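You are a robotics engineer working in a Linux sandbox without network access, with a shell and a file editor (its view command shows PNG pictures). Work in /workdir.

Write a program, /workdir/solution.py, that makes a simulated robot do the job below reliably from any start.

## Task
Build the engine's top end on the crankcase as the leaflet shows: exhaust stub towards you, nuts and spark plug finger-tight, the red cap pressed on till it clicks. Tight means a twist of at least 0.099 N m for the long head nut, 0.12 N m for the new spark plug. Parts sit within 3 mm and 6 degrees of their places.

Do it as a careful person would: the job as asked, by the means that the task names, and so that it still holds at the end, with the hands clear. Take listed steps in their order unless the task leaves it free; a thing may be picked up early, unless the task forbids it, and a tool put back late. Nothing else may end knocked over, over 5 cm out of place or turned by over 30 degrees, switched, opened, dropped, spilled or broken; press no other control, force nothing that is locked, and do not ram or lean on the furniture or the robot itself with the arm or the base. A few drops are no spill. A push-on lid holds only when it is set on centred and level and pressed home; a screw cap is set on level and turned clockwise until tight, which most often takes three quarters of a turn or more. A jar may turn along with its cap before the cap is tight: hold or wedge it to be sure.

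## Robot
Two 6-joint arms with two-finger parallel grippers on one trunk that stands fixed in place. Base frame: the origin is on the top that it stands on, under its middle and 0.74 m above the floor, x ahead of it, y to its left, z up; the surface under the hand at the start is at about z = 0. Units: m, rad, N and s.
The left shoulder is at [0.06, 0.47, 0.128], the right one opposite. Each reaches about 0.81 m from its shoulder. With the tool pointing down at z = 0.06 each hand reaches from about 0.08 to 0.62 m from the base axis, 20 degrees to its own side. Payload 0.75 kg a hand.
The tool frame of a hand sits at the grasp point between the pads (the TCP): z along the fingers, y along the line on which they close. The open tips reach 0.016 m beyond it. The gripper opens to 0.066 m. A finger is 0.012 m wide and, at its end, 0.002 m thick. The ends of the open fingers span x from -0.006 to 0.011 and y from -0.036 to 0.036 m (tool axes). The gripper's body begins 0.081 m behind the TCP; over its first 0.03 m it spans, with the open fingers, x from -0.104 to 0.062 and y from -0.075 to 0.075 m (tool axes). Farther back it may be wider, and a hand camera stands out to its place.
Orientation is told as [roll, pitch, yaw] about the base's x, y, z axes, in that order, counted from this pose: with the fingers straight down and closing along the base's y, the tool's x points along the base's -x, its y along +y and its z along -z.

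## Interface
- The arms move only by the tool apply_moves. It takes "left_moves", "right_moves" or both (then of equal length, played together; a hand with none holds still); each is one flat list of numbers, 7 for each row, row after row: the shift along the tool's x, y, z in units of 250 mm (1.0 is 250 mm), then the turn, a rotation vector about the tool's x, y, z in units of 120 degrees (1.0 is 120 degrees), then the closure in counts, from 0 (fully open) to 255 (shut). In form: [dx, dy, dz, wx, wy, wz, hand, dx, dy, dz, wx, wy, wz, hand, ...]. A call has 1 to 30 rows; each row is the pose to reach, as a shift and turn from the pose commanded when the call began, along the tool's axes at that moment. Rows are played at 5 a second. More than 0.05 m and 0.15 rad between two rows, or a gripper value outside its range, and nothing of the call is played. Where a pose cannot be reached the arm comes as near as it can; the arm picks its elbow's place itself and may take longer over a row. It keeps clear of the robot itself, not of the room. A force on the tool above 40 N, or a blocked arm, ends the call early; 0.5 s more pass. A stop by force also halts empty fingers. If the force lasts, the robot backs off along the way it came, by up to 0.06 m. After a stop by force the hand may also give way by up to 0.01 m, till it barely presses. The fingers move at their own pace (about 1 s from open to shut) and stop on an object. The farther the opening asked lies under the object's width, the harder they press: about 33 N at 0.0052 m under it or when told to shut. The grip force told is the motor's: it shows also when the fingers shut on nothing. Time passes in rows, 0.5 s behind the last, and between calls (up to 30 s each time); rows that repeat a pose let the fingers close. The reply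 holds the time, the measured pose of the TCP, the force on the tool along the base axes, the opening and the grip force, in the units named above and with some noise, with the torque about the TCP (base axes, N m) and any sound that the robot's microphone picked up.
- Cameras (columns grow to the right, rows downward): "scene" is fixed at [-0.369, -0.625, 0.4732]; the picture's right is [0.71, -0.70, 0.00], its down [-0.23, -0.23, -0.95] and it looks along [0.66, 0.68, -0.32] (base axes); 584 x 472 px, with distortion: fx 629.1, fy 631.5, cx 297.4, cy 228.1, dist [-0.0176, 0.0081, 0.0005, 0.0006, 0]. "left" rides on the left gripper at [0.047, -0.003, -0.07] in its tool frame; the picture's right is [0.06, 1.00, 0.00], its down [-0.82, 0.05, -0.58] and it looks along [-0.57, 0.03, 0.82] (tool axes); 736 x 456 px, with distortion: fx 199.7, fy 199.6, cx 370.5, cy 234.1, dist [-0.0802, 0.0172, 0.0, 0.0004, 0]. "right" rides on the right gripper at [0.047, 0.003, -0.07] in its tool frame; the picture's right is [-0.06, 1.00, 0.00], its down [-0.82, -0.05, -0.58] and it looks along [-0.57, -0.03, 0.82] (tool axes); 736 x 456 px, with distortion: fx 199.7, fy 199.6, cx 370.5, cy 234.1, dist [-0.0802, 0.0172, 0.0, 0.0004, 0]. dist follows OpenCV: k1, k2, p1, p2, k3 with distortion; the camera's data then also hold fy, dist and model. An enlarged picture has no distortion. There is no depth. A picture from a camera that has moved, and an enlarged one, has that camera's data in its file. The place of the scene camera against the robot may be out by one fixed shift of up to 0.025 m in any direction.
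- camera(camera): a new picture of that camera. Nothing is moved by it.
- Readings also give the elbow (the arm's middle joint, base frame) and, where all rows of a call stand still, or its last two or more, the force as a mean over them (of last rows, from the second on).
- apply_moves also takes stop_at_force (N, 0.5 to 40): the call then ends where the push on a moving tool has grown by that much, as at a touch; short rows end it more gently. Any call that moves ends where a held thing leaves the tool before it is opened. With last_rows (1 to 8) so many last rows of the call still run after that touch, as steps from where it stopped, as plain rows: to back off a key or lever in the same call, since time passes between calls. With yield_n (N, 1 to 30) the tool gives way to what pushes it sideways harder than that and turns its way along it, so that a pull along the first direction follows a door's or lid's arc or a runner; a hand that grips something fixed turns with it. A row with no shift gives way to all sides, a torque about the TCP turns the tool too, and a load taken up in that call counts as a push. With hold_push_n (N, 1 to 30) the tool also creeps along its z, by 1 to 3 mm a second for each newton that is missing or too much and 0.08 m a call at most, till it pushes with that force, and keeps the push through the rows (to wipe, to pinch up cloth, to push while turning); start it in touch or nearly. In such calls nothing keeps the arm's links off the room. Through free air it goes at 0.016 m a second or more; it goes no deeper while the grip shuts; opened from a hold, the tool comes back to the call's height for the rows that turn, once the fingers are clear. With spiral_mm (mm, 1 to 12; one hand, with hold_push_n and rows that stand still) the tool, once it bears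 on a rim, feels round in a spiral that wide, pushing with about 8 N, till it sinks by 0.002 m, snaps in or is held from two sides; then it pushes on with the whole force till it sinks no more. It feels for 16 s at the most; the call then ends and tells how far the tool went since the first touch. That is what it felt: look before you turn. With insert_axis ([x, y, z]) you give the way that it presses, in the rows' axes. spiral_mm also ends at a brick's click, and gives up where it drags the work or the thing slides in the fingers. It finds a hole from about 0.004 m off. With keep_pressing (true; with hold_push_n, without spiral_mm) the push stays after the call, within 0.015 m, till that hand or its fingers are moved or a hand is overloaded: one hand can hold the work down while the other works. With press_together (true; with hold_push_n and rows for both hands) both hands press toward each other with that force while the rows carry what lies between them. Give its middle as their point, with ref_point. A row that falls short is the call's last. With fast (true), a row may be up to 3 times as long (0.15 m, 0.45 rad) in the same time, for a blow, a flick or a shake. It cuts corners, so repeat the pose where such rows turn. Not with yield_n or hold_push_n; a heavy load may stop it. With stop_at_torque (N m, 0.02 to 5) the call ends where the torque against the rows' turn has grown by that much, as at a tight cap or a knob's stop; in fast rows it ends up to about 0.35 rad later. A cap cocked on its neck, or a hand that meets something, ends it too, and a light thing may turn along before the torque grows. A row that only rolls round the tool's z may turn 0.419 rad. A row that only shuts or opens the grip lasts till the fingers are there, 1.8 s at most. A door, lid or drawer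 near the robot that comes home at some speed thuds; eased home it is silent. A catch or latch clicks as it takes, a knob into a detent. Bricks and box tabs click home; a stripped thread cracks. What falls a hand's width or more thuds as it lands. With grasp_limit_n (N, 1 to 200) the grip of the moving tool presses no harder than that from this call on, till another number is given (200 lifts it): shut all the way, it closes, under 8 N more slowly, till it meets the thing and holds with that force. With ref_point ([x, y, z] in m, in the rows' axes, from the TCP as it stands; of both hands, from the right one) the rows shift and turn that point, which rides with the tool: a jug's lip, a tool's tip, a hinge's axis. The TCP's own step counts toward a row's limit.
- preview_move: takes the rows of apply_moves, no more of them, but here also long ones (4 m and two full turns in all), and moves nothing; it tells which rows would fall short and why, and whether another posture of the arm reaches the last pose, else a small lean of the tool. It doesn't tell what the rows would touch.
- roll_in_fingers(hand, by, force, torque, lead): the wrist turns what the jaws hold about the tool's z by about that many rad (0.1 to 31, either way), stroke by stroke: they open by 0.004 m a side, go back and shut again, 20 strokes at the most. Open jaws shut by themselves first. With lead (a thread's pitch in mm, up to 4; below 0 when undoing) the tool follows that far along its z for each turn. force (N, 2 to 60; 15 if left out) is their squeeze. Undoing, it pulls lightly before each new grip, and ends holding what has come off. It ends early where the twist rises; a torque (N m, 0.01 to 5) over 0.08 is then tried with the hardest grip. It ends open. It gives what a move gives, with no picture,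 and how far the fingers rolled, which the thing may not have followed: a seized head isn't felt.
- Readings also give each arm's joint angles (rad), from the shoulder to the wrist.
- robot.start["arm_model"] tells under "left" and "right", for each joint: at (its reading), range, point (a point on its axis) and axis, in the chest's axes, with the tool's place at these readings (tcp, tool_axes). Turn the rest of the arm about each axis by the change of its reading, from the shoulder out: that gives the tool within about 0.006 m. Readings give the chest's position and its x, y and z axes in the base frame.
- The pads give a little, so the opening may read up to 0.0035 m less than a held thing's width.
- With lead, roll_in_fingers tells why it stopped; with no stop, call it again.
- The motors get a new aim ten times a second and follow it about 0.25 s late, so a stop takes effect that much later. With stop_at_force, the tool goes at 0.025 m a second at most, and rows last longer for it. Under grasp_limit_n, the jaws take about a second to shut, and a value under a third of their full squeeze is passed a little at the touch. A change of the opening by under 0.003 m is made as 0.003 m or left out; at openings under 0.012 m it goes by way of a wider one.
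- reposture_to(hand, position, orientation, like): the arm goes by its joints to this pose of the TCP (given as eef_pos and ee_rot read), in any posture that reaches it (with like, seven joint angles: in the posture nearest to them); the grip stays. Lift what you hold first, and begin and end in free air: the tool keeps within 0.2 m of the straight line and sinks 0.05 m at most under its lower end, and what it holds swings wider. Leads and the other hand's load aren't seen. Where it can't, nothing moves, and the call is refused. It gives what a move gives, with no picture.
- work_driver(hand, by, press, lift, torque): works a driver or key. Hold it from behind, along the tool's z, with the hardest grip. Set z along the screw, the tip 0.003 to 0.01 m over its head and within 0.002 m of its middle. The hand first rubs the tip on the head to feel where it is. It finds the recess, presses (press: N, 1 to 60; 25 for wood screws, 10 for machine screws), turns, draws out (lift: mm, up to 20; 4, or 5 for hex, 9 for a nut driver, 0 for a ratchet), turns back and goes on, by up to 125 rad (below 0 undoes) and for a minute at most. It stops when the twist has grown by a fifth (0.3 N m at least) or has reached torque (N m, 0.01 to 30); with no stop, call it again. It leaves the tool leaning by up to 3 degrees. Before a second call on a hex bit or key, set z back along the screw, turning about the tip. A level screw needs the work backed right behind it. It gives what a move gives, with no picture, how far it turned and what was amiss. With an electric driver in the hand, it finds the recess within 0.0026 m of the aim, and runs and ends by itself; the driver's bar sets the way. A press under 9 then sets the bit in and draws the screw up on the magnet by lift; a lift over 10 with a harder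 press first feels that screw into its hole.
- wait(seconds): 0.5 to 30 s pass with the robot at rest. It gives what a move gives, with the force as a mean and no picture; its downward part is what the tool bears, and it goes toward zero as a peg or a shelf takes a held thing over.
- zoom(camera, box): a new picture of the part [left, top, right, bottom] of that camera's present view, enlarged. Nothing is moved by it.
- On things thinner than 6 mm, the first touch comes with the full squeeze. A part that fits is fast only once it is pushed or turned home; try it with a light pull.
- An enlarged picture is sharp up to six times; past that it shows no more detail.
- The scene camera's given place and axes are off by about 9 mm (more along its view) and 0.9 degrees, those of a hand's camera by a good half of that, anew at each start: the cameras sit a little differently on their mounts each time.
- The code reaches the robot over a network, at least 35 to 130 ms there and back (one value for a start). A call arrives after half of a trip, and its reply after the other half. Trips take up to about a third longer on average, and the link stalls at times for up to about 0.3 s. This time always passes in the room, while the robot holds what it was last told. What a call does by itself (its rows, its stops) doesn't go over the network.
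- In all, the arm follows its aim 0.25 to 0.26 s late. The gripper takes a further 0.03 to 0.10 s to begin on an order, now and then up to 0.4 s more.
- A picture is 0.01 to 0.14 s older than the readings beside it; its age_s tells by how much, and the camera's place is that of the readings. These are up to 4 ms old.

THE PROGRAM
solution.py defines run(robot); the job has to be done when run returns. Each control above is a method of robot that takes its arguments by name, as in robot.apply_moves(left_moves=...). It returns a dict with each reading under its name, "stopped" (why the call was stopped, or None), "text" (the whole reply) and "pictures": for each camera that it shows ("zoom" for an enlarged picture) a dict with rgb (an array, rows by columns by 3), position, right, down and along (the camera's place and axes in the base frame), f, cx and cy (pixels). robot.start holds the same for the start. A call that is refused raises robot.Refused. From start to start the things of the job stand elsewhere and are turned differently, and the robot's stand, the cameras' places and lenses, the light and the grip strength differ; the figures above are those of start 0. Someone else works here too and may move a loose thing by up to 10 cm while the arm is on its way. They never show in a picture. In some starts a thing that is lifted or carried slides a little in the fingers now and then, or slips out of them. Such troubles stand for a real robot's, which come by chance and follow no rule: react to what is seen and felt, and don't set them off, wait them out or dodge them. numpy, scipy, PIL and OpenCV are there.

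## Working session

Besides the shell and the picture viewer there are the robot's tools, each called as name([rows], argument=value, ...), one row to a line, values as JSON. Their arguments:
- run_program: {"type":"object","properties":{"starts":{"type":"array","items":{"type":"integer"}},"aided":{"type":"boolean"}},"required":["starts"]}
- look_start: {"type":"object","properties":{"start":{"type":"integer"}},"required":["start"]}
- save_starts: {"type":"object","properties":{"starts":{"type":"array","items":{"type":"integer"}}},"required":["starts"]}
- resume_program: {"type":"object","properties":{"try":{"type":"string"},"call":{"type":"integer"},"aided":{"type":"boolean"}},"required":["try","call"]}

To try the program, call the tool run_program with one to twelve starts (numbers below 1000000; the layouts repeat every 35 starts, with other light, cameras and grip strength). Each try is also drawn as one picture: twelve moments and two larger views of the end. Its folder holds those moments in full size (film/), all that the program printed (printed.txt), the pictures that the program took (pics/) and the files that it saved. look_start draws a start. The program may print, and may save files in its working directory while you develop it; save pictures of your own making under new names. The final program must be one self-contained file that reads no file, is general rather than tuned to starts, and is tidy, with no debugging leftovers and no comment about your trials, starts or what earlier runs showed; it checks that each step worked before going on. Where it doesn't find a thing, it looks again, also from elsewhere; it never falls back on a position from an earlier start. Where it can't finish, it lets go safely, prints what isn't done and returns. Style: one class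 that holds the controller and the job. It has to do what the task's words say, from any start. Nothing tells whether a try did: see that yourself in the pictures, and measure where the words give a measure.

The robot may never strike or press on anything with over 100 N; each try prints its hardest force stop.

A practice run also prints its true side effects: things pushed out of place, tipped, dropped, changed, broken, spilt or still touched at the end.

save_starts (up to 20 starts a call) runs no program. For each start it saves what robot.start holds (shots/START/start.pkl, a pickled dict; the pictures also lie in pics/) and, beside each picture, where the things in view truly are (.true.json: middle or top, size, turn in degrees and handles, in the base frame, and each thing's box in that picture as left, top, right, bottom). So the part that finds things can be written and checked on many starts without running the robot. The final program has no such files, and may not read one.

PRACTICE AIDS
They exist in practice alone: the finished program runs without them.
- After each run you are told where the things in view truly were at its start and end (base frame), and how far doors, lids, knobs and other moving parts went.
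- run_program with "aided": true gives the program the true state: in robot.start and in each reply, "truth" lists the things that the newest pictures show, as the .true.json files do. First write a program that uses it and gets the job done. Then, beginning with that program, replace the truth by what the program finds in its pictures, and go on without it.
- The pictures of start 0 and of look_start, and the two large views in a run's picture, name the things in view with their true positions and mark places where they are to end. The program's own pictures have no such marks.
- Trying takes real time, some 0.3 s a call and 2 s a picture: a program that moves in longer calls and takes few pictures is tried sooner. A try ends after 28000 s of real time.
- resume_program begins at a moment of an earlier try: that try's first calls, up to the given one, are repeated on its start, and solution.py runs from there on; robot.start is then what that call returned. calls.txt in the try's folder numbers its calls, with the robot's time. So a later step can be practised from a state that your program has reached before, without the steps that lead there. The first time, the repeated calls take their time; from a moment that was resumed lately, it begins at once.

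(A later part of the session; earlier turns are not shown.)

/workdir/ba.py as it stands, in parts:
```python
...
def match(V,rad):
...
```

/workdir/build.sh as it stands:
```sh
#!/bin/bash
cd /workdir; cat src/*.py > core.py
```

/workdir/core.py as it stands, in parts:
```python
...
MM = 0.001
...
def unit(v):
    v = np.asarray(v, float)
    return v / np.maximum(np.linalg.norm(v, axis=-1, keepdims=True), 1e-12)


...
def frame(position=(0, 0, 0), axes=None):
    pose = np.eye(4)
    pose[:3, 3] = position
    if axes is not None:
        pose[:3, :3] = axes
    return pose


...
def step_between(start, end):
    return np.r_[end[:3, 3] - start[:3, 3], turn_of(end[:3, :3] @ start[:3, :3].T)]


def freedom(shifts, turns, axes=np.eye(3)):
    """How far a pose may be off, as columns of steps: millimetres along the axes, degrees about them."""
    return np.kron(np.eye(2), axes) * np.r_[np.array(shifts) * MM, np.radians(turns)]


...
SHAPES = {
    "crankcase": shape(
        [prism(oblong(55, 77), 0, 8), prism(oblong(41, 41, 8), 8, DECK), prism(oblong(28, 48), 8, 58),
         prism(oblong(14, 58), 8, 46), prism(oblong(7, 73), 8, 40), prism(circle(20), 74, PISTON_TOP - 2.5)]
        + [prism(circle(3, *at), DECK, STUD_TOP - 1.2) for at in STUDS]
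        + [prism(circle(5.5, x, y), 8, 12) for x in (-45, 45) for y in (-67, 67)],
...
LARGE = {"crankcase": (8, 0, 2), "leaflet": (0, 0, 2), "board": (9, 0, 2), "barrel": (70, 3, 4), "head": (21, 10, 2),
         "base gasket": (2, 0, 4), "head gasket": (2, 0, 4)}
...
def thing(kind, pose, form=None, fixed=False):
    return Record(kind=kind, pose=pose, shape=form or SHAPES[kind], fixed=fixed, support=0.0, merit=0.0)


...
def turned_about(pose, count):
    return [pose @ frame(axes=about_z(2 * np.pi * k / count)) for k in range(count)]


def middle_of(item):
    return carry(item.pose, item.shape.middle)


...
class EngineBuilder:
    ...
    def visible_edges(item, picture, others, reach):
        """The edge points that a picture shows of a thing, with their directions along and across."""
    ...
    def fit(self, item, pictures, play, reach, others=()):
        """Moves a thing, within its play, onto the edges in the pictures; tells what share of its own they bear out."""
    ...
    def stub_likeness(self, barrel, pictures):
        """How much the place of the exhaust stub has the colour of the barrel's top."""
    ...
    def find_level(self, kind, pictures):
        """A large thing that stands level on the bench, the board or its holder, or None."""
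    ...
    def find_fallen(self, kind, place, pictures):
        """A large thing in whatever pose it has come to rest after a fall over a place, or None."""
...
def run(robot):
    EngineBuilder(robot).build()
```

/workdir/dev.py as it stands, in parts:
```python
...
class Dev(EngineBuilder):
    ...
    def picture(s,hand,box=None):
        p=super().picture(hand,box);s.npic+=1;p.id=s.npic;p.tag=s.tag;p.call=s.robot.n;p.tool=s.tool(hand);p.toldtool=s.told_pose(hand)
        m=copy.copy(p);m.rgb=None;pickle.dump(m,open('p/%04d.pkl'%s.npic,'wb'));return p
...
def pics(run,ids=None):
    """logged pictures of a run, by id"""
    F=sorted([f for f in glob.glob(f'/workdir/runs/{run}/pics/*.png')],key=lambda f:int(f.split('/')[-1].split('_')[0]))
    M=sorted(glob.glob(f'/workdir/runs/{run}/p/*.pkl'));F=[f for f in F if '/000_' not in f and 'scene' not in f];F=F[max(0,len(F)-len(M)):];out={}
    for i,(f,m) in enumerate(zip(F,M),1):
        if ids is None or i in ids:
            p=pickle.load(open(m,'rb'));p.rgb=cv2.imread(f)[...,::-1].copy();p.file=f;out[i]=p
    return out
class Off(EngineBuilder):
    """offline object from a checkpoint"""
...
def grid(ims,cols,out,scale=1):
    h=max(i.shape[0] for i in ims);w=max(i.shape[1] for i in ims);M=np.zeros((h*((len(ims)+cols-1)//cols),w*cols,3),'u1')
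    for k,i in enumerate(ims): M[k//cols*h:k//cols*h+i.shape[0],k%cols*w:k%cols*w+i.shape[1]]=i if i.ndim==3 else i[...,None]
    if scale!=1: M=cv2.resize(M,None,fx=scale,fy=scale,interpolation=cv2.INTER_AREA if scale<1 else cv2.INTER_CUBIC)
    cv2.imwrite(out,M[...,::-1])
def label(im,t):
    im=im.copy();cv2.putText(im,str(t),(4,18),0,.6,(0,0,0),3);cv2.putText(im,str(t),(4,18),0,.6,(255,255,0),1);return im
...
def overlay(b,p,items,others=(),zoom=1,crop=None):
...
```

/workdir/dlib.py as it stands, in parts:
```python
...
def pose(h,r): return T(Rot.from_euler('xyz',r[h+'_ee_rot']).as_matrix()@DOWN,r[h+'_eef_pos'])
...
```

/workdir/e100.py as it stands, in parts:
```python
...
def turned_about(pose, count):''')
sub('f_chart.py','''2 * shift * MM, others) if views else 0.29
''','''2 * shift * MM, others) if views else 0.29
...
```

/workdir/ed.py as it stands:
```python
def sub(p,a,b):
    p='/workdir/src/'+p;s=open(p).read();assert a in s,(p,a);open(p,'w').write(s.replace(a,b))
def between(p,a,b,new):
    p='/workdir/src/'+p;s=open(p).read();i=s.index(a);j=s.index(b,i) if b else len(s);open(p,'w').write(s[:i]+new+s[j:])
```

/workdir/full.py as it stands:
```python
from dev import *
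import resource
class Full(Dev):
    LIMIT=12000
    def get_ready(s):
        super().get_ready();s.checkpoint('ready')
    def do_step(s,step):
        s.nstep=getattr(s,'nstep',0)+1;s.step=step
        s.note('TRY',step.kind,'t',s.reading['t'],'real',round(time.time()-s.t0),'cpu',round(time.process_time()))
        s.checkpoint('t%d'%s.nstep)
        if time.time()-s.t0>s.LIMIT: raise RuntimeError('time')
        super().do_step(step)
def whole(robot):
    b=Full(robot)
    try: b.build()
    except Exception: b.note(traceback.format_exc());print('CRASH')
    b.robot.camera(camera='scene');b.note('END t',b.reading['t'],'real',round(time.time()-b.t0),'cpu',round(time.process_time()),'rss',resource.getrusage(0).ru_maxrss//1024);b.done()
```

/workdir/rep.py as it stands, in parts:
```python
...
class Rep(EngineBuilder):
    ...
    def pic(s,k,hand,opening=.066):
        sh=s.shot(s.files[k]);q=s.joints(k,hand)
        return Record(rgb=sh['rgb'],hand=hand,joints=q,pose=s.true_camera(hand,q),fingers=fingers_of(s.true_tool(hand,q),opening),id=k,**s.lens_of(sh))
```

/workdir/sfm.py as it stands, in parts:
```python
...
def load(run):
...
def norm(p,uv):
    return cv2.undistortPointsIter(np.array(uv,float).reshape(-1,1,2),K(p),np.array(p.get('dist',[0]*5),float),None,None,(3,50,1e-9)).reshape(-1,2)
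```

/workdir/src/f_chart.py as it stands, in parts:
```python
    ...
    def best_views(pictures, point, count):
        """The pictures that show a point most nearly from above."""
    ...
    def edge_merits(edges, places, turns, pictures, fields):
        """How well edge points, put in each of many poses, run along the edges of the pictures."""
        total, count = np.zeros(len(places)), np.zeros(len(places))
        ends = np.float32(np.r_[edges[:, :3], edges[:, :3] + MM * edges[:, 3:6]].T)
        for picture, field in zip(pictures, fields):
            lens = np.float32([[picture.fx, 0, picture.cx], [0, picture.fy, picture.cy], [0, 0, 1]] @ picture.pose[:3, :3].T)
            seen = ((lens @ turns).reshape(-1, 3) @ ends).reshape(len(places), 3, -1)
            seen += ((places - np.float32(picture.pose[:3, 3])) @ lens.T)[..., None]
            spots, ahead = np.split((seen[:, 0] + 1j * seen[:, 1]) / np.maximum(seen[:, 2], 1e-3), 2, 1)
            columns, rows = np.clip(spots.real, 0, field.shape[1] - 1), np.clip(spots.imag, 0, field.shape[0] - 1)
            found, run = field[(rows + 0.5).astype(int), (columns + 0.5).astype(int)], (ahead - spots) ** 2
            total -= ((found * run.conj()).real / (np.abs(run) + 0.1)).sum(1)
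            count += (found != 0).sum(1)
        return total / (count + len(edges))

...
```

View /workdir/runs/048_start516/film.png

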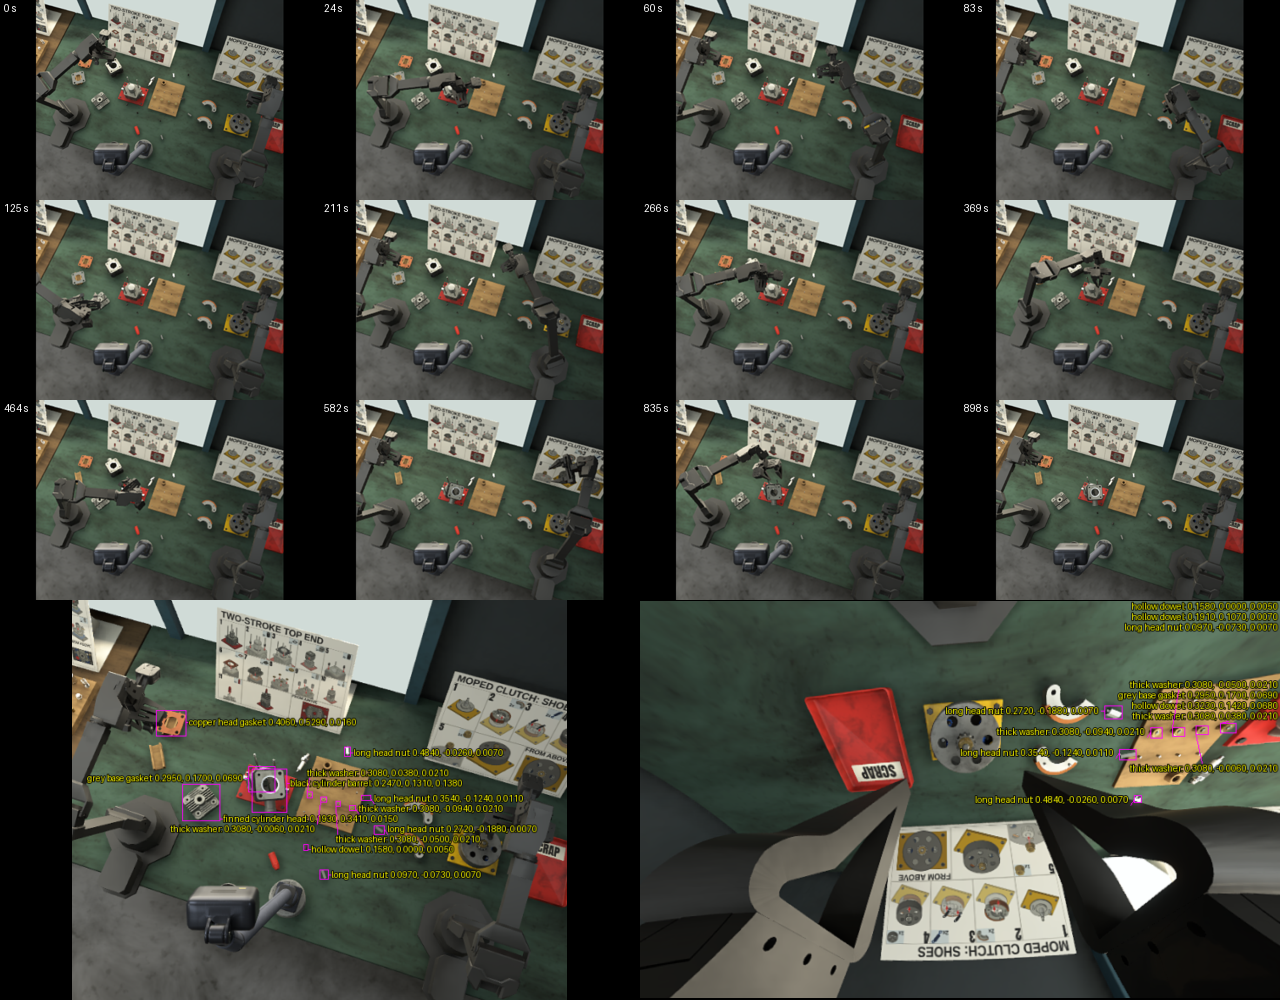

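```bash
cd /workdir && ls runs/048_start516/pics/*.png | xargs -n1 basename | sort -n | tail -n 82 | tr '\n' ' '; echo; awk '$1>330' runs/048_start516/calls.txt | grep -v "apply_moves$" | awk '{printf "%s:%s:%s ", $1,$2,substr($4,1,3)}' | cut -c1-2500; ls runs/048_start516
```

```text
331_zoom.png 334_zoom.png 336_zoom.png 342_zoom.png 347_zoom.png 356_zoom.png 359_zoom.png 361_zoom.png 364_zoom.png 370_zoom.png 371_zoom.png 382_zoom.png 384_zoom.png 386_zoom.png 388_zoom.png 390_zoom.png 392_zoom.png 394_zoom.png 396_zoom.png 398_zoom.png 401_zoom.png 403_zoom.png 406_zoom.png 408_zoom.png 410_zoom.png 412_zoom.png 414_zoom.png 416_zoom.png 418_zoom.png 421_zoom.png 423_zoom.png 425_zoom.png 427_zoom.png 429_zoom.png 431_zoom.png 434_zoom.png 437_zoom.png 439_zoom.png 449_zoom.png 452_zoom.png 460_zoom.png 463_zoom.png 465_zoom.png 473_zoom.png 483_zoom.png 485_zoom.png 487_zoom.png 489_zoom.png 491_zoom.png 493_zoom.png 495_zoom.png 497_zoom.png 499_zoom.png 501_zoom.png 504_zoom.png 506_zoom.png 508_zoom.png 510_zoom.png 512_zoom.png 514_zoom.png 516_zoom.png 519_zoom.png 521_zoom.png 524_zoom.png 526_zoom.png 528_zoom.png 530_zoom.png 532_zoom.png 534_zoom.png 537_zoom.png 541_zoom.png 548_zoom.png 551_zoom.png 553_zoom.png 561_zoom.png 564_zoom.png 566_zoom.png 576_zoom.png 585_zoom.png 588_zoom.png 590_zoom.png 604_zoom.png 
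331:541.1:zoo 333:545.1:rep 334:546.0:rep 337:549.0:rep 341:555.7:zoo 343:557.8:zoo 345:559.7:zoo 347:561.3:zoo 349:564.0:zoo 351:565.9:zoo 353:567.5:zoo 355:569.4:zoo 357:571.2:zoo 360:578.0:zoo 362:580.0:zoo 364:582.5:zoo 366:585.1:zoo 368:586.8:zoo 370:588.8:zoo 372:590.7:zoo 374:592.5:zoo 376:594.1:zoo 379:602.3:zoo 381:603.6:zoo 383:605.0:zoo 385:606.4:zoo 387:608.0:zoo 389:609.4:zoo 391:638.6:zoo 394:644.4:zoo 396:647.6:zoo 397:648.5:rep 399:650.9:rep 400:651.7:rep 402:654.9:rep 406:658.8:zoo 409:672.1:zoo 410:673.1:rep 412:674.7:rep 416:683.5:zoo 419:687.6:zoo 421:690.7:zoo 422:691.6:rep 423:692.5:rep 425:694.7:rep 426:695.5:rep 427:696.4:rep 428:697.2:rep 429:697.3:zoo 432:700.6:rep 434:703.9:rep 438:707.9:zoo 440:711.0:zoo 442:712.6:zoo 444:714.3:zoo 446:715.9:zoo 448:717.8:zoo 450:719.6:zoo 452:721.5:zoo 454:723.3:zoo 456:724.9:zoo 459:731.7:zoo 461:733.8:zoo 463:737.3:zoo 465:739.1:zoo 467:740.9:zoo 469:742.5:zoo 471:744.2:zoo 473:745.8:zoo 475:747.8:zoo 478:755.7:zoo 480:757.1:zoo 482:758.6:zoo 484:760.0:zoo 486:761.6:zoo 488:763.0:zoo 490:792.0:zoo 494:802.6:zoo 495:803.5:rep 497:805.2:rep 501:814.4:zoo 504:826.7:zoo 506:828.9:zoo 507:829.8:rep 509:832.7:rep 513:841.5:zoo 516:845.4:zoo 518:848.6:zoo 519:849.5:rep 520:850.3:rep 522:852.6:rep 523:853.4:rep 524:854.2:rep 525:855.1:rep 526:855.9:rep 527:856.7:rep 528:856.8:zoo 531:860.1:rep 533:863.8:rep 537:868.1:zoo 540:872.5:zoo 542:875.5:zoo 543:876.4:rep 544:877.3:rep 545:878.1:rep 547:880.4:rep 548:881.5:rep 549:883.0:rep 550:884.2:rep 551:885.1:rep 552:885.9:rep 553:886.9:rep 554:888.1:rep 555:888.2:zoo 558:891.5:rep 560:894.6:rep 
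calls.txt
film
film.png
pics
printed.txt
solution.py
```

```bash
cd /workdir && python - <<'EOF'
from dev import *
ids=[356,359,361,364,370,371,421,434,437,439,449,452,460,463,465,473,537,548,551,564,585,588,590,604]
grid([label(cv2.resize(cv2.imread(f'runs/048_start516/pics/{i}_zoom.png')[...,::-1],(368,228),interpolation=cv2.INTER_AREA),i) for i in ids],4,'v/a.png')
EOF
```

```text
(no output)
```

View /workdir/v/a.png

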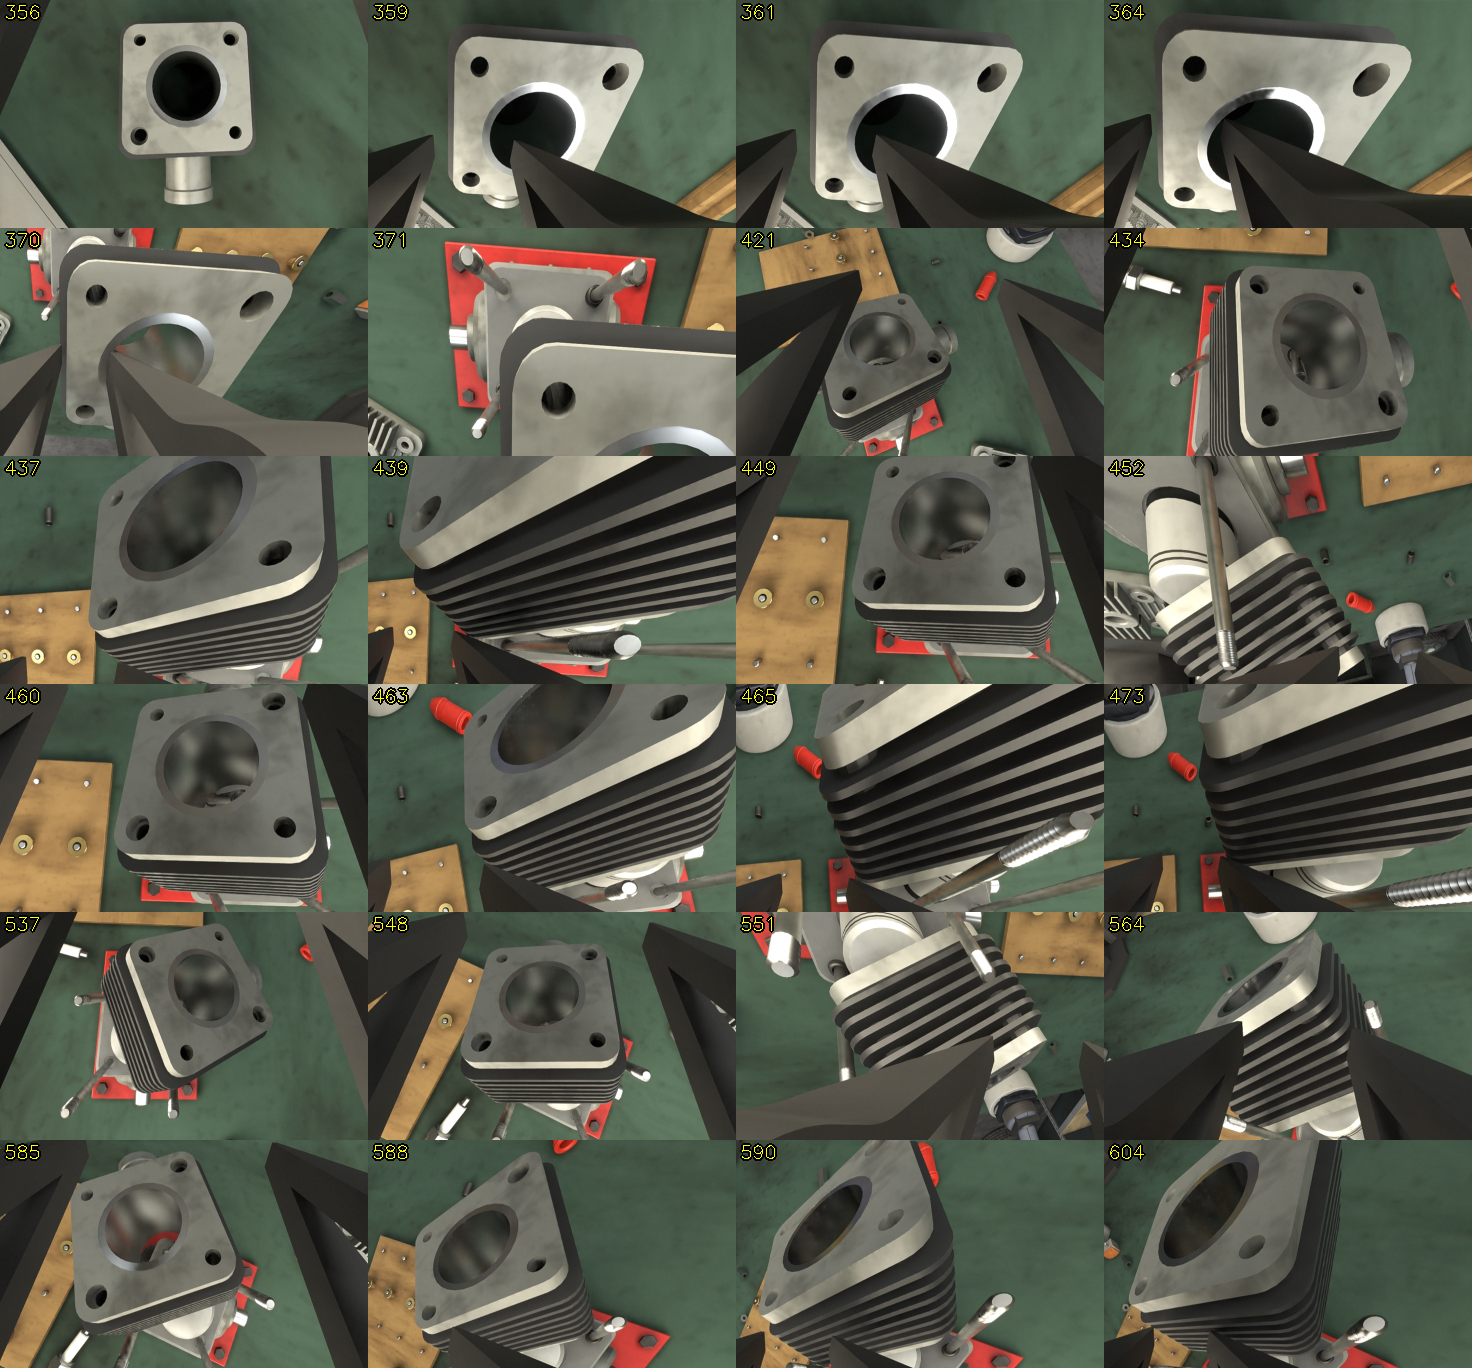

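```bash
cd /workdir && cat > an98.py <<'EOF'
from rep import *
b=Rep('048_start516');b.verbose=True
idx={int(f.split('/')[-1].split('_')[0]):k for k,f in enumerate(b.files)}
ids=[382,384,386,388,390,392,394,396,398,401,403,406,408,410,412,414,416,418,421,423,425,427,429,431]
P=[b.pic(idx[i],'right' if 401<=i<=418 else 'left') for i in ids]
print([p.pose[:3,3].round(2) for p in P[17:]])
b.things=[t for t in b.things if t.fixed or t.kind=='board']
b.things+=[thing('base gasket',b.engine.pose@frame([0,0,.068]),fixed=True)]
pickle.dump((b.things,b.arms,b.engine,b.wall,P),open('v/b516.pkl','wb'))
b.fallen=thing('barrel',frame([.255,.14,.19]))
t=time.time();lev=b.find_level('barrel',P);print('level',lev and (lev.support,lev.pose))
it=b.find_fallen('barrel',middle_of(b.fallen),P);print(time.time()-t,it and (it.support,it.pose))
ims=[overlay(b,p,[it],crop=360) for p in P[18:]]
for i in (434,449,460):
    p=b.pic(idx[i],'left');ims.append(cv2.resize(overlay(b,p,[it]),(360,223)))
grid(ims,3,'v/a.png')
EOF
python an98.py 2>&1 | cut -c1-400
```

```text
[array([ 0.47, -0.02,  0.31]), array([0.24, 0.15, 0.3 ]), array([0.31, 0.15, 0.3 ]), array([0.26, 0.22, 0.3 ]), array([0.17, 0.18, 0.3 ]), array([0.18, 0.09, 0.3 ]), array([0.28, 0.08, 0.34])]
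level None
fallen [(0.43, 0.271, 0.138, 0.137, -0.02), (0.33, 0.271, 0.137, 0.136, 0.05), (0.35, 0.274, 0.127, 0.129, -0.04), (0.51, 0.273, 0.128, 0.124, -0.02), (0.53, 0.273, 0.129, 0.122, -0.02), (0.36, 0.272, 0.133, 0.134, 0.02)]
13.086064577102661 (0.5308954748510446, array([[ 0.1119,  0.1449,  0.9831,  0.24  ],
       [-0.5169, -0.8364,  0.1822,  0.1147],
       [ 0.8487, -0.5286, -0.0187,  0.1356],
       [ 0.    ,  0.    ,  0.    ,  1.    ]]))
```

View /workdir/v/a.png

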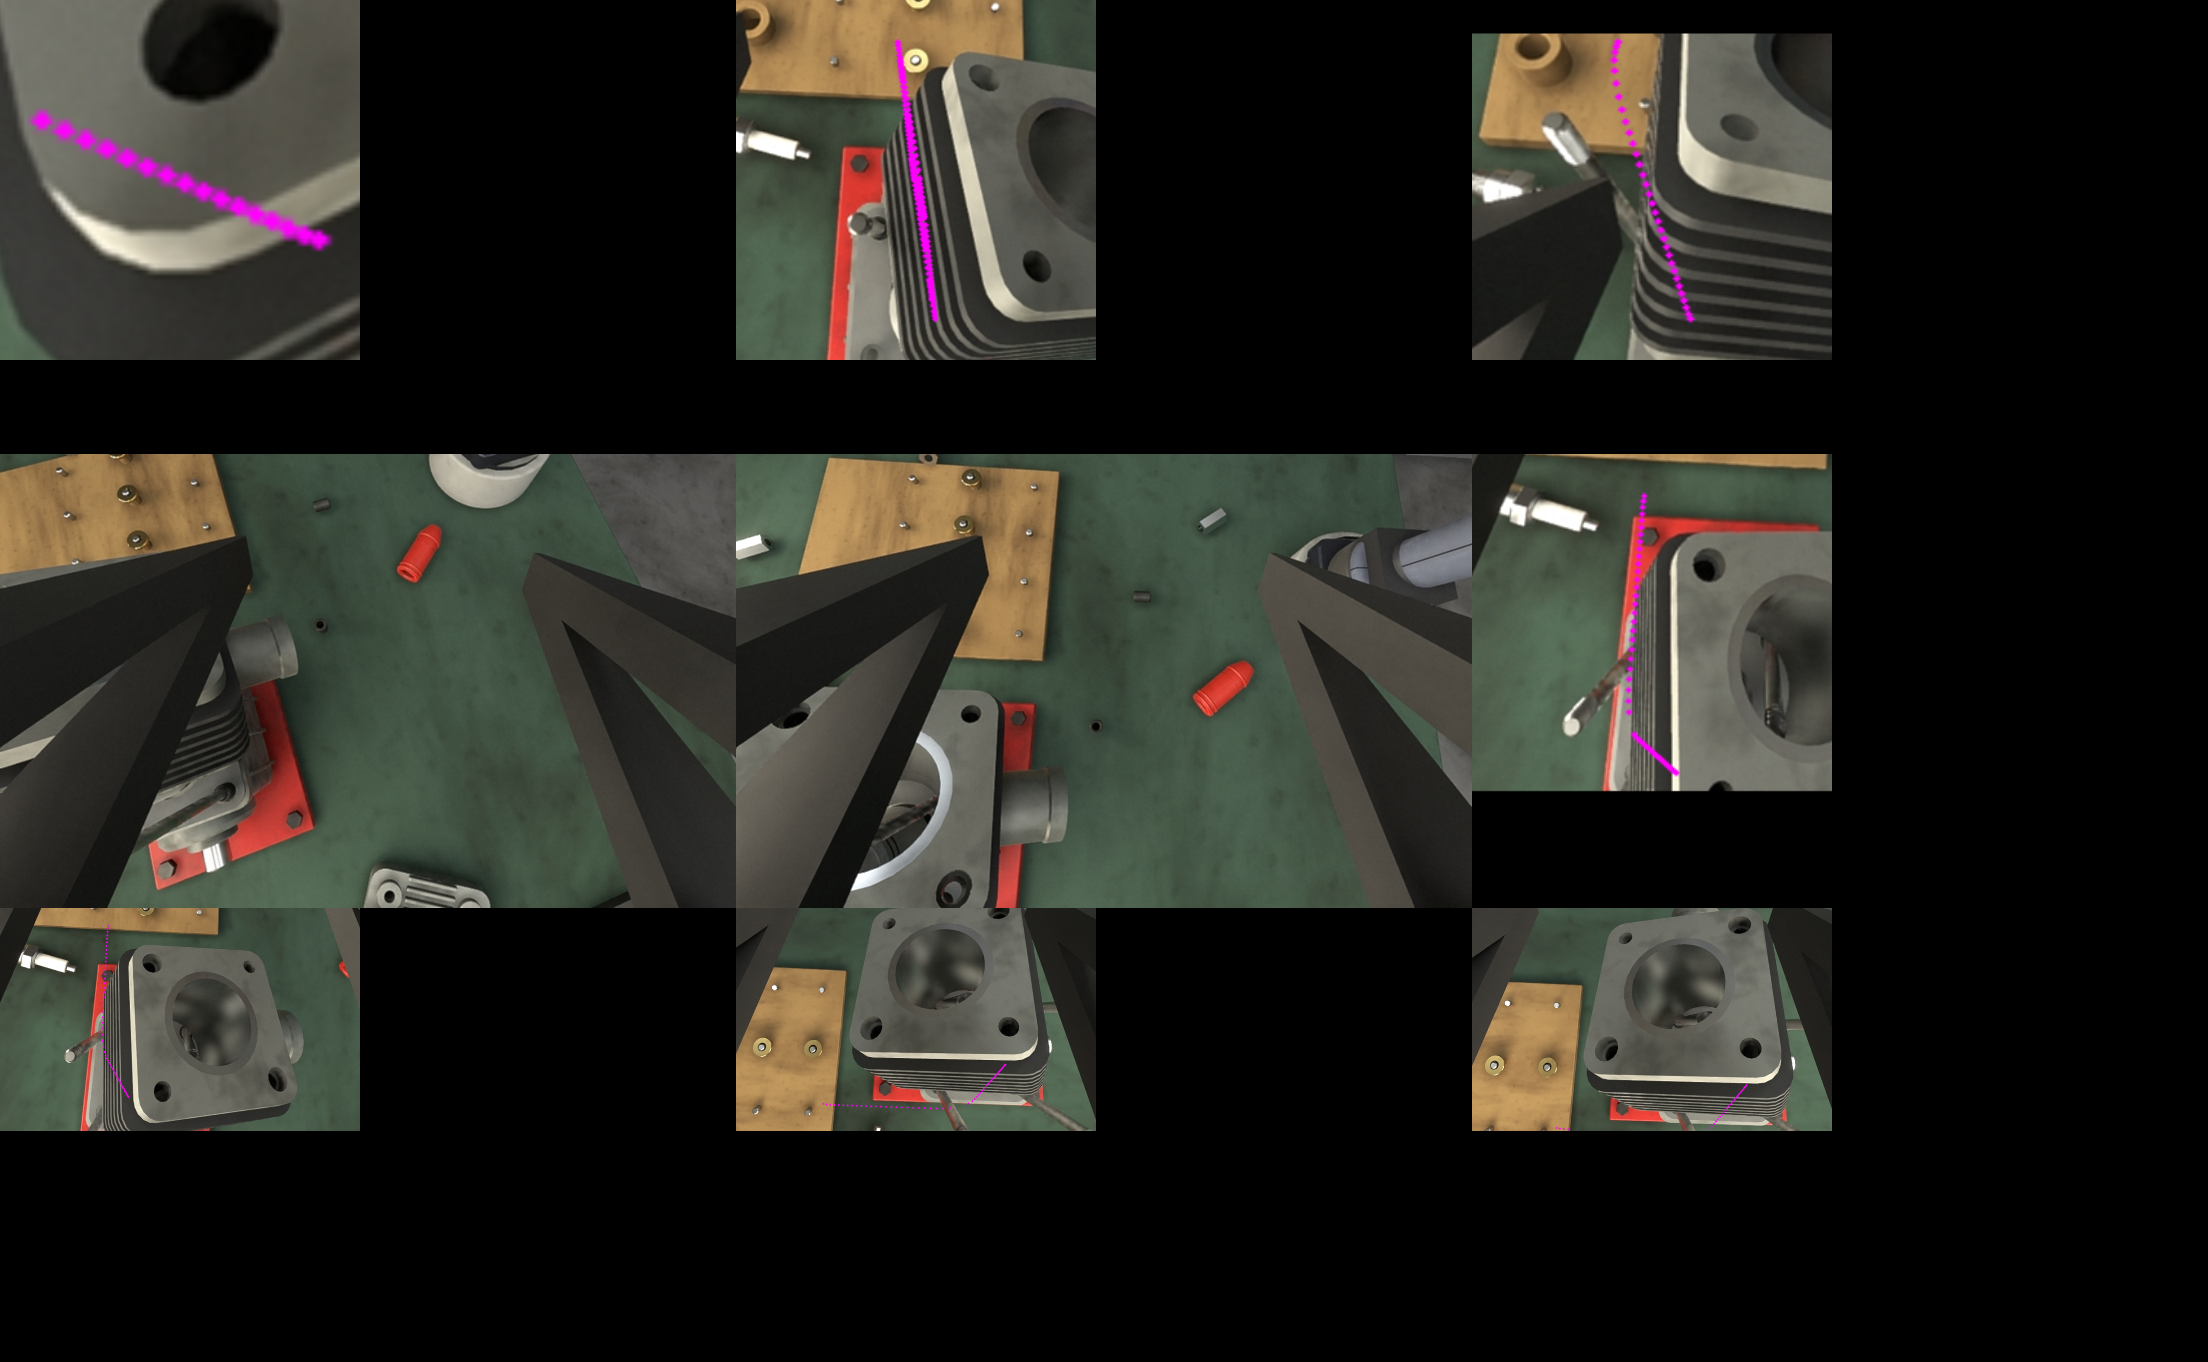

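```bash
cd /workdir && for d in runs/0[23456]*; do if [ -f $d/printed.txt ] && grep -q "slipped" $d/printed.txt; then echo "$(basename $d): $(grep -o 'the [a-z ]* slipped' $d/printed.txt | sed 's/the //; s/ slipped//' | tr '\n' ',') tries=$(grep -c 'Trying again' $d/printed.txt) $(grep -o 'is built\|Stopped.*\. Not\|CRASH' $d/printed.txt | head -1)"; fi; done; grep -l "fallen" runs/*/log.txt; ls runs | cut -d_ -f1 | uniq -c | tail -22 | tr '\n' ';'; cat drop.py | head -40
```

```text
037_start293: washer, tries=16 Stopped: the right arm has no way up from a place. Not
037_start300: head gasket,washer, tries=9 Stopped: no loose washer was found. Not
037_start303: head gasket, tries=2 is built
044_start300: nut, tries=2 is built
044_start402: plug, tries=2 is built
048_start516: barrel, tries=7 Stopped: the fingers missed the barrel. Not
runs/030_start20/log.txt
runs/031_start30/log.txt
runs/031_start54/log.txt
runs/031_start56/log.txt
runs/031_start59/log.txt
runs/031_start77/log.txt
runs/034_start156/log.txt
runs/035_start179/log.txt
runs/036_start232/log.txt
      4 027;     11 028;      1 029;      6 030;     12 031;      1 032;      1 033;     10 034;     10 035;     10 036;     10 037;      1 038;      1 039;      1 040;      1 041;      1 042;      1 043;     10 044;      1 045;      1 046;      1 047;      2 048;"""dev experiment: washers let go over the head on purpose"""
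from full import *
import re
def drops(robot,state,seed):
    b=Full(robot,state);b.troubles=(RuntimeError,ValueError,cv2.error,robot.Refused);rng=np.random.default_rng(seed)
    try:
        for h in SIDE: b.relax(h)
        for k in range(8,12):
            kind,seat,clear=STEPS[k];seat=np.array(seat)*MM;f=FITTINGS[kind];height=seat[2]+clear*MM
            goals=turned_about(b.engine.pose@frame([*seat[:2],height]),f.alike)
            hand,goal=b.fetch(kind,goals,f.tilts,f.entry+3*MM-height);goal=inverse(b.engine.pose)@goal
            tool_for=b.line_up(hand,goal,f.entry);a=rng.uniform(0,6.3);r=rng.choice([3,5,8,15,25])*MM;z=rng.choice([4,8,20])*MM
            b.glide(hand,tool_for(f.entry+z+2*MM));b.glide(hand,shifted(tool_for(f.entry+z),[r*np.cos(a),r*np.sin(a),0]))
            b.set_opening(hand,.026);arm=b.arms[hand];arm.held=arm.grip=None;b.rise(hand)
            hand=b.hover_over(b.engine.pose[:2,3]);b.close_up(hand,carry(b.engine.pose,SHAPES['head'].points+[0,0,.141]),10*MM)
            T=[(np.round(carry(inverse(b.engine.pose),t['centre'])*1e3).tolist(),t.get('tilt',0)) for t in robot.camera(camera=hand).get('truth',[]) if 'washer' in t['name']]
            b.robot.n+=1;b.note('DROP',k,round(r*1e3),round(a,1),z,[t for t in T if t[0][2]>25 or max(map(abs,t[0][:2]))<90])
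    except Exception: b.note(traceback.format_exc());print('CRASH')
    b.done()
```

```bash
cd /workdir && for d in runs/0[23][0-9]*; do if [ -f $d/log.txt ] && grep -q "slipped" $d/log.txt; then echo "$(basename $d): $(grep -o 'the [a-z ]* slipped' $d/log.txt | sed 's/the //; s/ slipped//' | tr '\n' ',') tr=$(grep -c 'TROUBLE' $d/log.txt) last=$(grep '==== STEP' $d/log.txt | tail -1 | awk '{print $5}') $(grep '\] fallen' $d/log.txt | head -1 | cut -c1-75)"; fi; done; for r in 030_start20 031_start30 031_start54 031_start56 031_start59 031_start77 034_start156 035_start179 036_start232; do echo $r $(grep -o '^\[[0-9]* p[0-9]*\] fallen' runs/$r/log.txt | tr -d '[]' | awk '{printf "%s ", $2}'); done; ls an*.py | wc -l; grep -l find_fallen an*.py
```

```text
030_start27: head, tr=0 last=0 
031_start15: washer, tr=2 last=17 
031_start30: base gasket, tr=1 last=17 [306 p98] fallen [(0.51, 0.281, 0.168, 0.001, 1.0), (0.51, 0.281, 0.168, 0.
031_start43: plug, tr=3 last=17 
031_start54: base gasket,base gasket,base gasket, tr=4 last=5 [247 p90] fallen [(0.55, 0.297, -0.159, 0.019, 0.98), (0.55, 0.297, -0.159,
031_start77: head, tr=3 last=17 [556 p156] fallen [(0.33, 0.054, 0.162, 0.034, -0.1), (0.32, 0.054, 0.162, 
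034_start153: washer, tr=13 last=15 
034_start156: head, tr=9 last=11 [507 p145] fallen [(0.52, 0.1, 0.125, 0.015, 1.0), (0.52, 0.1, 0.125, 0.015
035_start179: head gasket,head, tr=9 last=7 [535 p154] fallen [(0.45, 0.253, 0.261, 0.016, 1.0), (0.45, 0.253, 0.261, 0
036_start214: washer, tr=3 last=17 
036_start225: washer, tr=14 last=17 
036_start232: head gasket, tr=3 last=17 [479 p143] fallen [(0.58, 0.363, 0.319, 0.017, 1.0), (0.58, 0.363, 0.319, 0
036_start236: washer, tr=2 last=17 
030_start20 p76 p104 p132
031_start30 p98
031_start54 p90 p118 p146
031_start56 p76 p104 p144 p167 p191 p221 p245 p269
031_start59 p76 p104 p132
031_start77 p156 p180
034_start156 p145
035_start179 p154
036_start232 p143
94
an98.py
```

```bash
cd /workdir && cat > mkcases.py <<'EOF'
"""collect test cases for find_fallen"""
from dev import *
import re
NAMES={'base gasket':'base gasket','head gasket':'head gasket','head':'cylinder head','barrel':'barrel'}
def case(run,p):
    L=open(f'runs/{run}/log.txt').read().split('\n');k=[i for i,l in enumerate(L) if re.match(r'\[\d+ p%d\] fallen'%p,l)][0]
    call=int(L[k].split()[0][1:]);ck=[l.split()[3] for l in L[:k] if 'CHECKPOINT' in l][-1];kind=[re.search(r'TRY (.*) t ',l).group(1) for l in L[:k] if 'TRY' in l][-1]
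    b=Off(run,ck);P=list(pics(run,range(p-23,p+1)).values());P=[x for x in P if x.fx<420]
    T=[t for c in pickle.load(open(f'runs/{run}/calls.pkl','rb')) if call-45<c['n']<=call+3 for t in c['reply'].get('truth',[]) if NAMES[kind] in t['name']]
    things=[t for t in b.things if t.kind!=kind and (t.fixed or t.kind in LARGE)]
    place=np.mean([x.pose[:3,3] for x in P[-5:]],0)
    print(run,p,kind,len(P),place.round(2),T and {k:v for k,v in T[-1].items() if k in('centre','tilt','turn','yaw')},L[k][:90])
    return dict(name=f'{run}:{p}',kind=kind,things=things,arms=b.arms,engine=b.engine,P=P,place=place,truth=T[-1] if T else None)
if __name__=='__main__':
    C=[case(r,p) for r,p in [('030_start20',76),('031_start30',98),('031_start54',90),('031_start54',118),('031_start54',146),('031_start56',76),('031_start56',144),('031_start56',191),('031_start59',76),('031_start77',156),('031_start77',180),('034_start156',145),('035_start179',154),('036_start232',143)]]
    things,arms,engine,wall,P=pickle.load(open('v/b516.pkl','rb'))
    C.append(dict(name='516',kind='barrel',things=things,arms=arms,engine=engine,P=P,place=np.array([.24,.15,.2]),truth=dict(centre=[.247,.135,.138])))
    pickle.dump(C,open('v/cases.pkl','wb'));print(C[0]['truth'])
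EOF
python mkcases.py 2>&1 | cut -c1-230
```

```text
Traceback (most recent call last):
  File "/workdir/mkcases.py", line 15, in <module>
    C=[case(r,p) for r,p in [('030_start20',76),('031_start30',98),('031_start54',90),('031_start54',118),('031_start54',146),('031_start56',76),('031_start56',144),('031_start56',191),('031_start59',76),('031_start77',156),('031_
       ~~~~^^^^^
  File "/workdir/mkcases.py", line 7, in case
    call=int(L[k].split()[0][1:]);ck=[l.split()[3] for l in L[:k] if 'CHECKPOINT' in l][-1];kind=[re.search(r'TRY (.*) t ',l).group(1) for l in L[:k] if 'TRY' in l][-1]
                                                                                                 ~~~~~~~~~~~~~~~~~~~~~~~~~~~~~~~~~~~~~~~~~~~~~~~~~~~~~~~~~~~~~~~~~~~^^^^
IndexError: list index out of range
```

```bash
cd /workdir && python - <<'EOF'
s=open('mkcases.py').read()
s=s.replace("kind=[re.search(r'TRY (.*) t ',l).group(1) for l in L[:k] if 'TRY' in l][-1]","kind=[re.search(r'STEP \\d+ (.*)',l).group(1).strip() for l in L[:k] if '== STEP' in l][-1]")
s=s.replace("    C=[case(r,p) for r,p in [","    C=[]\n    for r,p in [").replace("('036_start232',143)]]","('036_start232',143)]:\n        try: C.append(case(r,p))\n        except Exception as e: print(r,p,'skip',repr(e))")
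open('mkcases.py','w').write(s)
EOF
python mkcases.py 2>&1 | cut -c1-230
```

```text
numpy/_core/fromnumeric.py:3860: RuntimeWarning: Mean of empty slice.
  return _methods._mean(a, axis=axis, dtype=dtype,
numpy/_core/_methods.py:144: RuntimeWarning: invalid value encountered in scalar divide
  ret = ret.dtype.type(ret / rcount)
030_start20 76 skip KeyError('side')
031_start30 98 base gasket 0 nan {'centre': [0.283, 0.17, 0.001], 'yaw': -105.0, 'tilt': 0} [306 p98] fallen [(0.51, 0.281, 0.168, 0.001, 1.0), (0.51, 0.281, 0.168, 0.001, 1.0), (0.5
031_start54 90 skip KeyError('side')
031_start54 118 skip KeyError('bench')
031_start54 146 skip KeyError('end')
031_start56 76 skip KeyError('bench')
031_start56 144 skip KeyError('end')
031_start56 191 skip KeyError('end')
031_start59 76 skip KeyError('bench')
031_start77 156 head 0 nan {'centre': [0.066, 0.166, 0.015], 'yaw': -139.0, 'tilt': 0} [556 p156] fallen [(0.33, 0.054, 0.162, 0.034, -0.1), (0.32, 0.054, 0.162, 0.036, -0.1), (
031_start77 180 head 0 nan {'centre': [0.066, 0.166, 0.015], 'yaw': -139.0, 'tilt': 0} [607 p180] fallen [(0.31, 0.056, 0.169, 0.017, 1.0), (0.39, 0.053, 0.165, 0.028, -0.26), (
034_start156 145 head 24 [0.09 0.14 0.31] {'centre': [0.095, 0.125, 0.015], 'yaw': -25.0, 'tilt': 0} [507 p145] fallen [(0.52, 0.1, 0.125, 0.015, 1.0), (0.52, 0.1, 0.125, 0.015, 1.0), (0.52, 
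035_start179 154 head 24 [0.25 0.26 0.31] {'centre': [0.254, 0.258, 0.015], 'yaw': -90.0, 'tilt': 0} [535 p154] fallen [(0.45, 0.253, 0.261, 0.016, 1.0), (0.45, 0.253, 0.261, 0.016, 1.0), (0.
036_start232 143 head gasket 23 [0.37 0.31 0.31] {'centre': [0.36, 0.324, 0.016], 'yaw': -63.0, 'tilt': 0} [479 p143] fallen [(0.58, 0.363, 0.319, 0.017, 1.0), (0.58, 0.363, 0.319, 0.017, 1.0), (0.
{'name': 'grey base gasket', 'centre': [0.283, 0.17, 0.001], 'size': [0.076, 0.076, 0.002], 'yaw': -105.0, 'tilt': 0, 'foot_top_z': [0.0, 0.002]}
```

```bash
cd /workdir && grep -h "== STEP" runs/030_start20/log.txt runs/031_start54/log.txt runs/031_start56/log.txt | head -12; python - <<'EOF'
from dev import *
print([round(p.fx) for p in pics('031_start77',range(130,157)).values()])
EOF
ls runs/031_start56/*.pkl runs/030_start20/*.pkl| head -20; cat runs/031_start56/solution.py | head -30
```

```text
[103 p48] ==== STEP 0 engine
[119 p53] ==== STEP 1 side
[191 p81] ==== STEP 2 engine
[267 p109] ==== STEP 3 board
[103 p48] ==== STEP 0 flat
[129 p54] ==== STEP 1 flat
[162 p61] ==== STEP 2 board
[194 p67] ==== STEP 3 side
[268 p95] ==== STEP 4 bench
[344 p123] ==== STEP 5 end
[103 p48] ==== STEP 0 bench
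[128 p53] ==== STEP 1 bench
[]
runs/030_start20/calls.pkl
runs/030_start20/state_fall1.pkl
runs/030_start20/state_fall2.pkl
runs/030_start20/state_fall3.pkl
runs/030_start20/state_ready.pkl
runs/031_start56/calls.pkl
runs/031_start56/state_fall1.pkl
runs/031_start56/state_fall2.pkl
runs/031_start56/state_fall5.pkl
runs/031_start56/state_ready.pkl
import sys, os
sys.path.insert(0, '/workdir')
from full import whole
import drop
def run(robot):
    (drop.experiment if int(os.getcwd().split('start')[-1]) in drop.PLANS else whole)(robot)
```

```bash
cd /workdir && ls runs/030_start20/pics 2>/dev/null | wc -l; df -h /workdir | tail -1; cat > e102.py <<'EOF'
from ed import *
sub('f_chart.py','''            total -= ((found * run.conj()).real / (np.abs(run) + 0.1)).sum(1)
            count += (found != 0).sum(1)
''','''            facing = np.abs((unit(places + turns @ ends.mean(1) - picture.pose[:3, 3]) * turns[:, :, 2]).sum(1)) > 0.35
            total -= facing * ((found * run.conj()).real / (np.abs(run) + 0.1)).sum(1)
            count += facing * (found != 0).sum(1)
''')
EOF
PYTHONPATH=. python e102.py && ./build.sh && cat > an99.py <<'EOF'
"""an99.py [names] : find_fallen on the cases, several seeds"""
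from dev import *
import sys
class Q(EngineBuilder):
    def __init__(s,c): s.things=c['things'][:];s.arms=c['arms'];s.engine=c['engine'];s.last=None
    def note(s,*a):
        if a[0]=='fallen': s.last=a[1]
if __name__=='__main__':
  ims=[]
  for c in pickle.load(open('v/cases.pkl','rb')):
    if not c['P'] or (len(sys.argv)>2 and not any(n in c['name'] for n in sys.argv[2:])): continue
    for t in c['things']:
        if t.kind in SHAPES: t.shape=SHAPES[t.kind]
    for seed in range(int(sys.argv[1])):
        b=Q(c);b.dice=np.random.default_rng(seed);t=time.time();it=b.find_fallen(c['kind'],c['place'],c['P'])
        print(c['name'],c['kind'],c['truth']['centre'],c['truth'].get('tilt'),'->',it and (round(it.support,2),middle_of(it).round(3),np.degrees(np.arccos(min(it.pose[2,2],1))).round(),np.degrees(np.arctan2(it.pose[1,0],it.pose[0,0])).round()),round(time.time()-t),[x[0] for x in b.last])
        if it and seed==0:
            for p in b.best_views(c['P'],middle_of(it),2): ims.append(cv2.resize(overlay(b,p,[it]),(490,304),interpolation=cv2.INTER_AREA))
  if ims: grid(ims,min(4,len(ims)),'v/a.png',.75)
EOF
python an99.py 4 516
```

```text
0
/dev/vda        252G   14G   68G  17% /
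516 barrel [0.247, 0.135, 0.138] None -> (0.29, array([0.254, 0.138, 0.135]), 28.0, 3.0) 14 [0.23, 0.29, 0.28, 0.29, 0.22, 0.21]
516 barrel [0.247, 0.135, 0.138] None -> (0.29, array([0.254, 0.138, 0.135]), 28.0, 3.0) 14 [0.29, 0.29, 0.24, 0.19, 0.24, 0.24]
516 barrel [0.247, 0.135, 0.138] None -> (0.28, array([0.283, 0.139, 0.144]), 28.0, -177.0) 14 [0.28, 0.28, 0.28, 0.21, 0.2, 0.21]
516 barrel [0.247, 0.135, 0.138] None -> None 13 [0.19, 0.24, 0.17, 0.25, 0.17, 0.23]
```

```bash
cd /workdir && cat > an100.py <<'EOF'
from an99 import *
c=[c for c in pickle.load(open('v/cases.pkl','rb')) if c['name']=='516'][0]
for t in c['things']:
    if t.kind in SHAPES: t.shape=SHAPES[t.kind]
b=Q(c);b.dice=np.random.default_rng(0);it=b.find_fallen('barrel',c['place'],c['P'])
P=sorted(c['P'],key=lambda p:np.linalg.norm(p.pose[:2,3]-c['place'][:2]))[:9];ims=[]
for p in P:
    o=thing('barrel',it.pose);n=len(b.visible_edges(o,p,b.things,.004)[0]);s=b.fit(o,[p],freedom([2]*3,[2]*3),4*MM,b.things)
    print(p.id,p.pose[:3,3].round(2),n,round(s,2),(step_between(it.pose@frame([0,0,.07]),o.pose@frame([0,0,.07]))*1e3).round(1),[round(b.stub_likeness(thing('barrel',q),[p]),2) for q in turned_about(o.pose,4)])
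    ims.append(cv2.resize(overlay(b,p,[it]),(490,304),interpolation=cv2.INTER_AREA))
print([round(b.stub_likeness(thing('barrel',q),c['P']),2) for q in turned_about(it.pose,4)])
grid(ims,3,'v/a.png',.9);pickle.dump(it.pose,open('v/pose516.pkl','wb'))
EOF
python an100.py
```

```text
119 [0.24 0.15 0.3 ] 269 0.52 [ -0.7  -0.1   0.5   7.  -27.   -7.6] [0.86, 0.0, 0.0, 0.5]
108 [0.31 0.15 0.3 ] 179 0.62 [  1.1  -0.    0.5   4.1 -32.9  -8.4] [0.0, 0.34, 0.42, 0.0]
121 [0.26 0.22 0.3 ] 211 0.65 [ -1.3   1.3   0.6   8.9 -30.9 -11.8] [0.48, 0.0, 0.05, 0.82]
120 [0.31 0.15 0.3 ] 170 0.65 [  0.8   0.3   0.5   2.3 -40.3  -5.8] [0.0, 0.09, 0.47, 0.06]
122 [0.17 0.18 0.3 ] 37 0.07 [ -0.7   1.5  -1.    9.8 -15.7 -32. ] [0.0, 0.0, 0.0, 0.0]
124 [0.28 0.08 0.34] 298 0.51 [  0.8   0.3   1.8  -0.2 -37.7 -10.1] [0.83, 0.06, 0.38, 0.0]
123 [0.18 0.09 0.3 ] 149 0.55 [-0.4 -0.3  1.3 16.1 -7.3  5.7] [0.85, 0.0, 0.0, 0.0]
107 [0.14 0.15 0.3 ] 174 0.47 [ -1.   -0.9   1.1  21.8 -20.8   1.8] [0.67, 0.0, 0.0, 0.0]
105 [0.31 0.31 0.3 ] 0 0.0 [0. 0. 0. 0. 0. 0.] [0.0, 0.0, 0.0, 0.0]
[0.87, 0.12, 0.35, 0.51]
```

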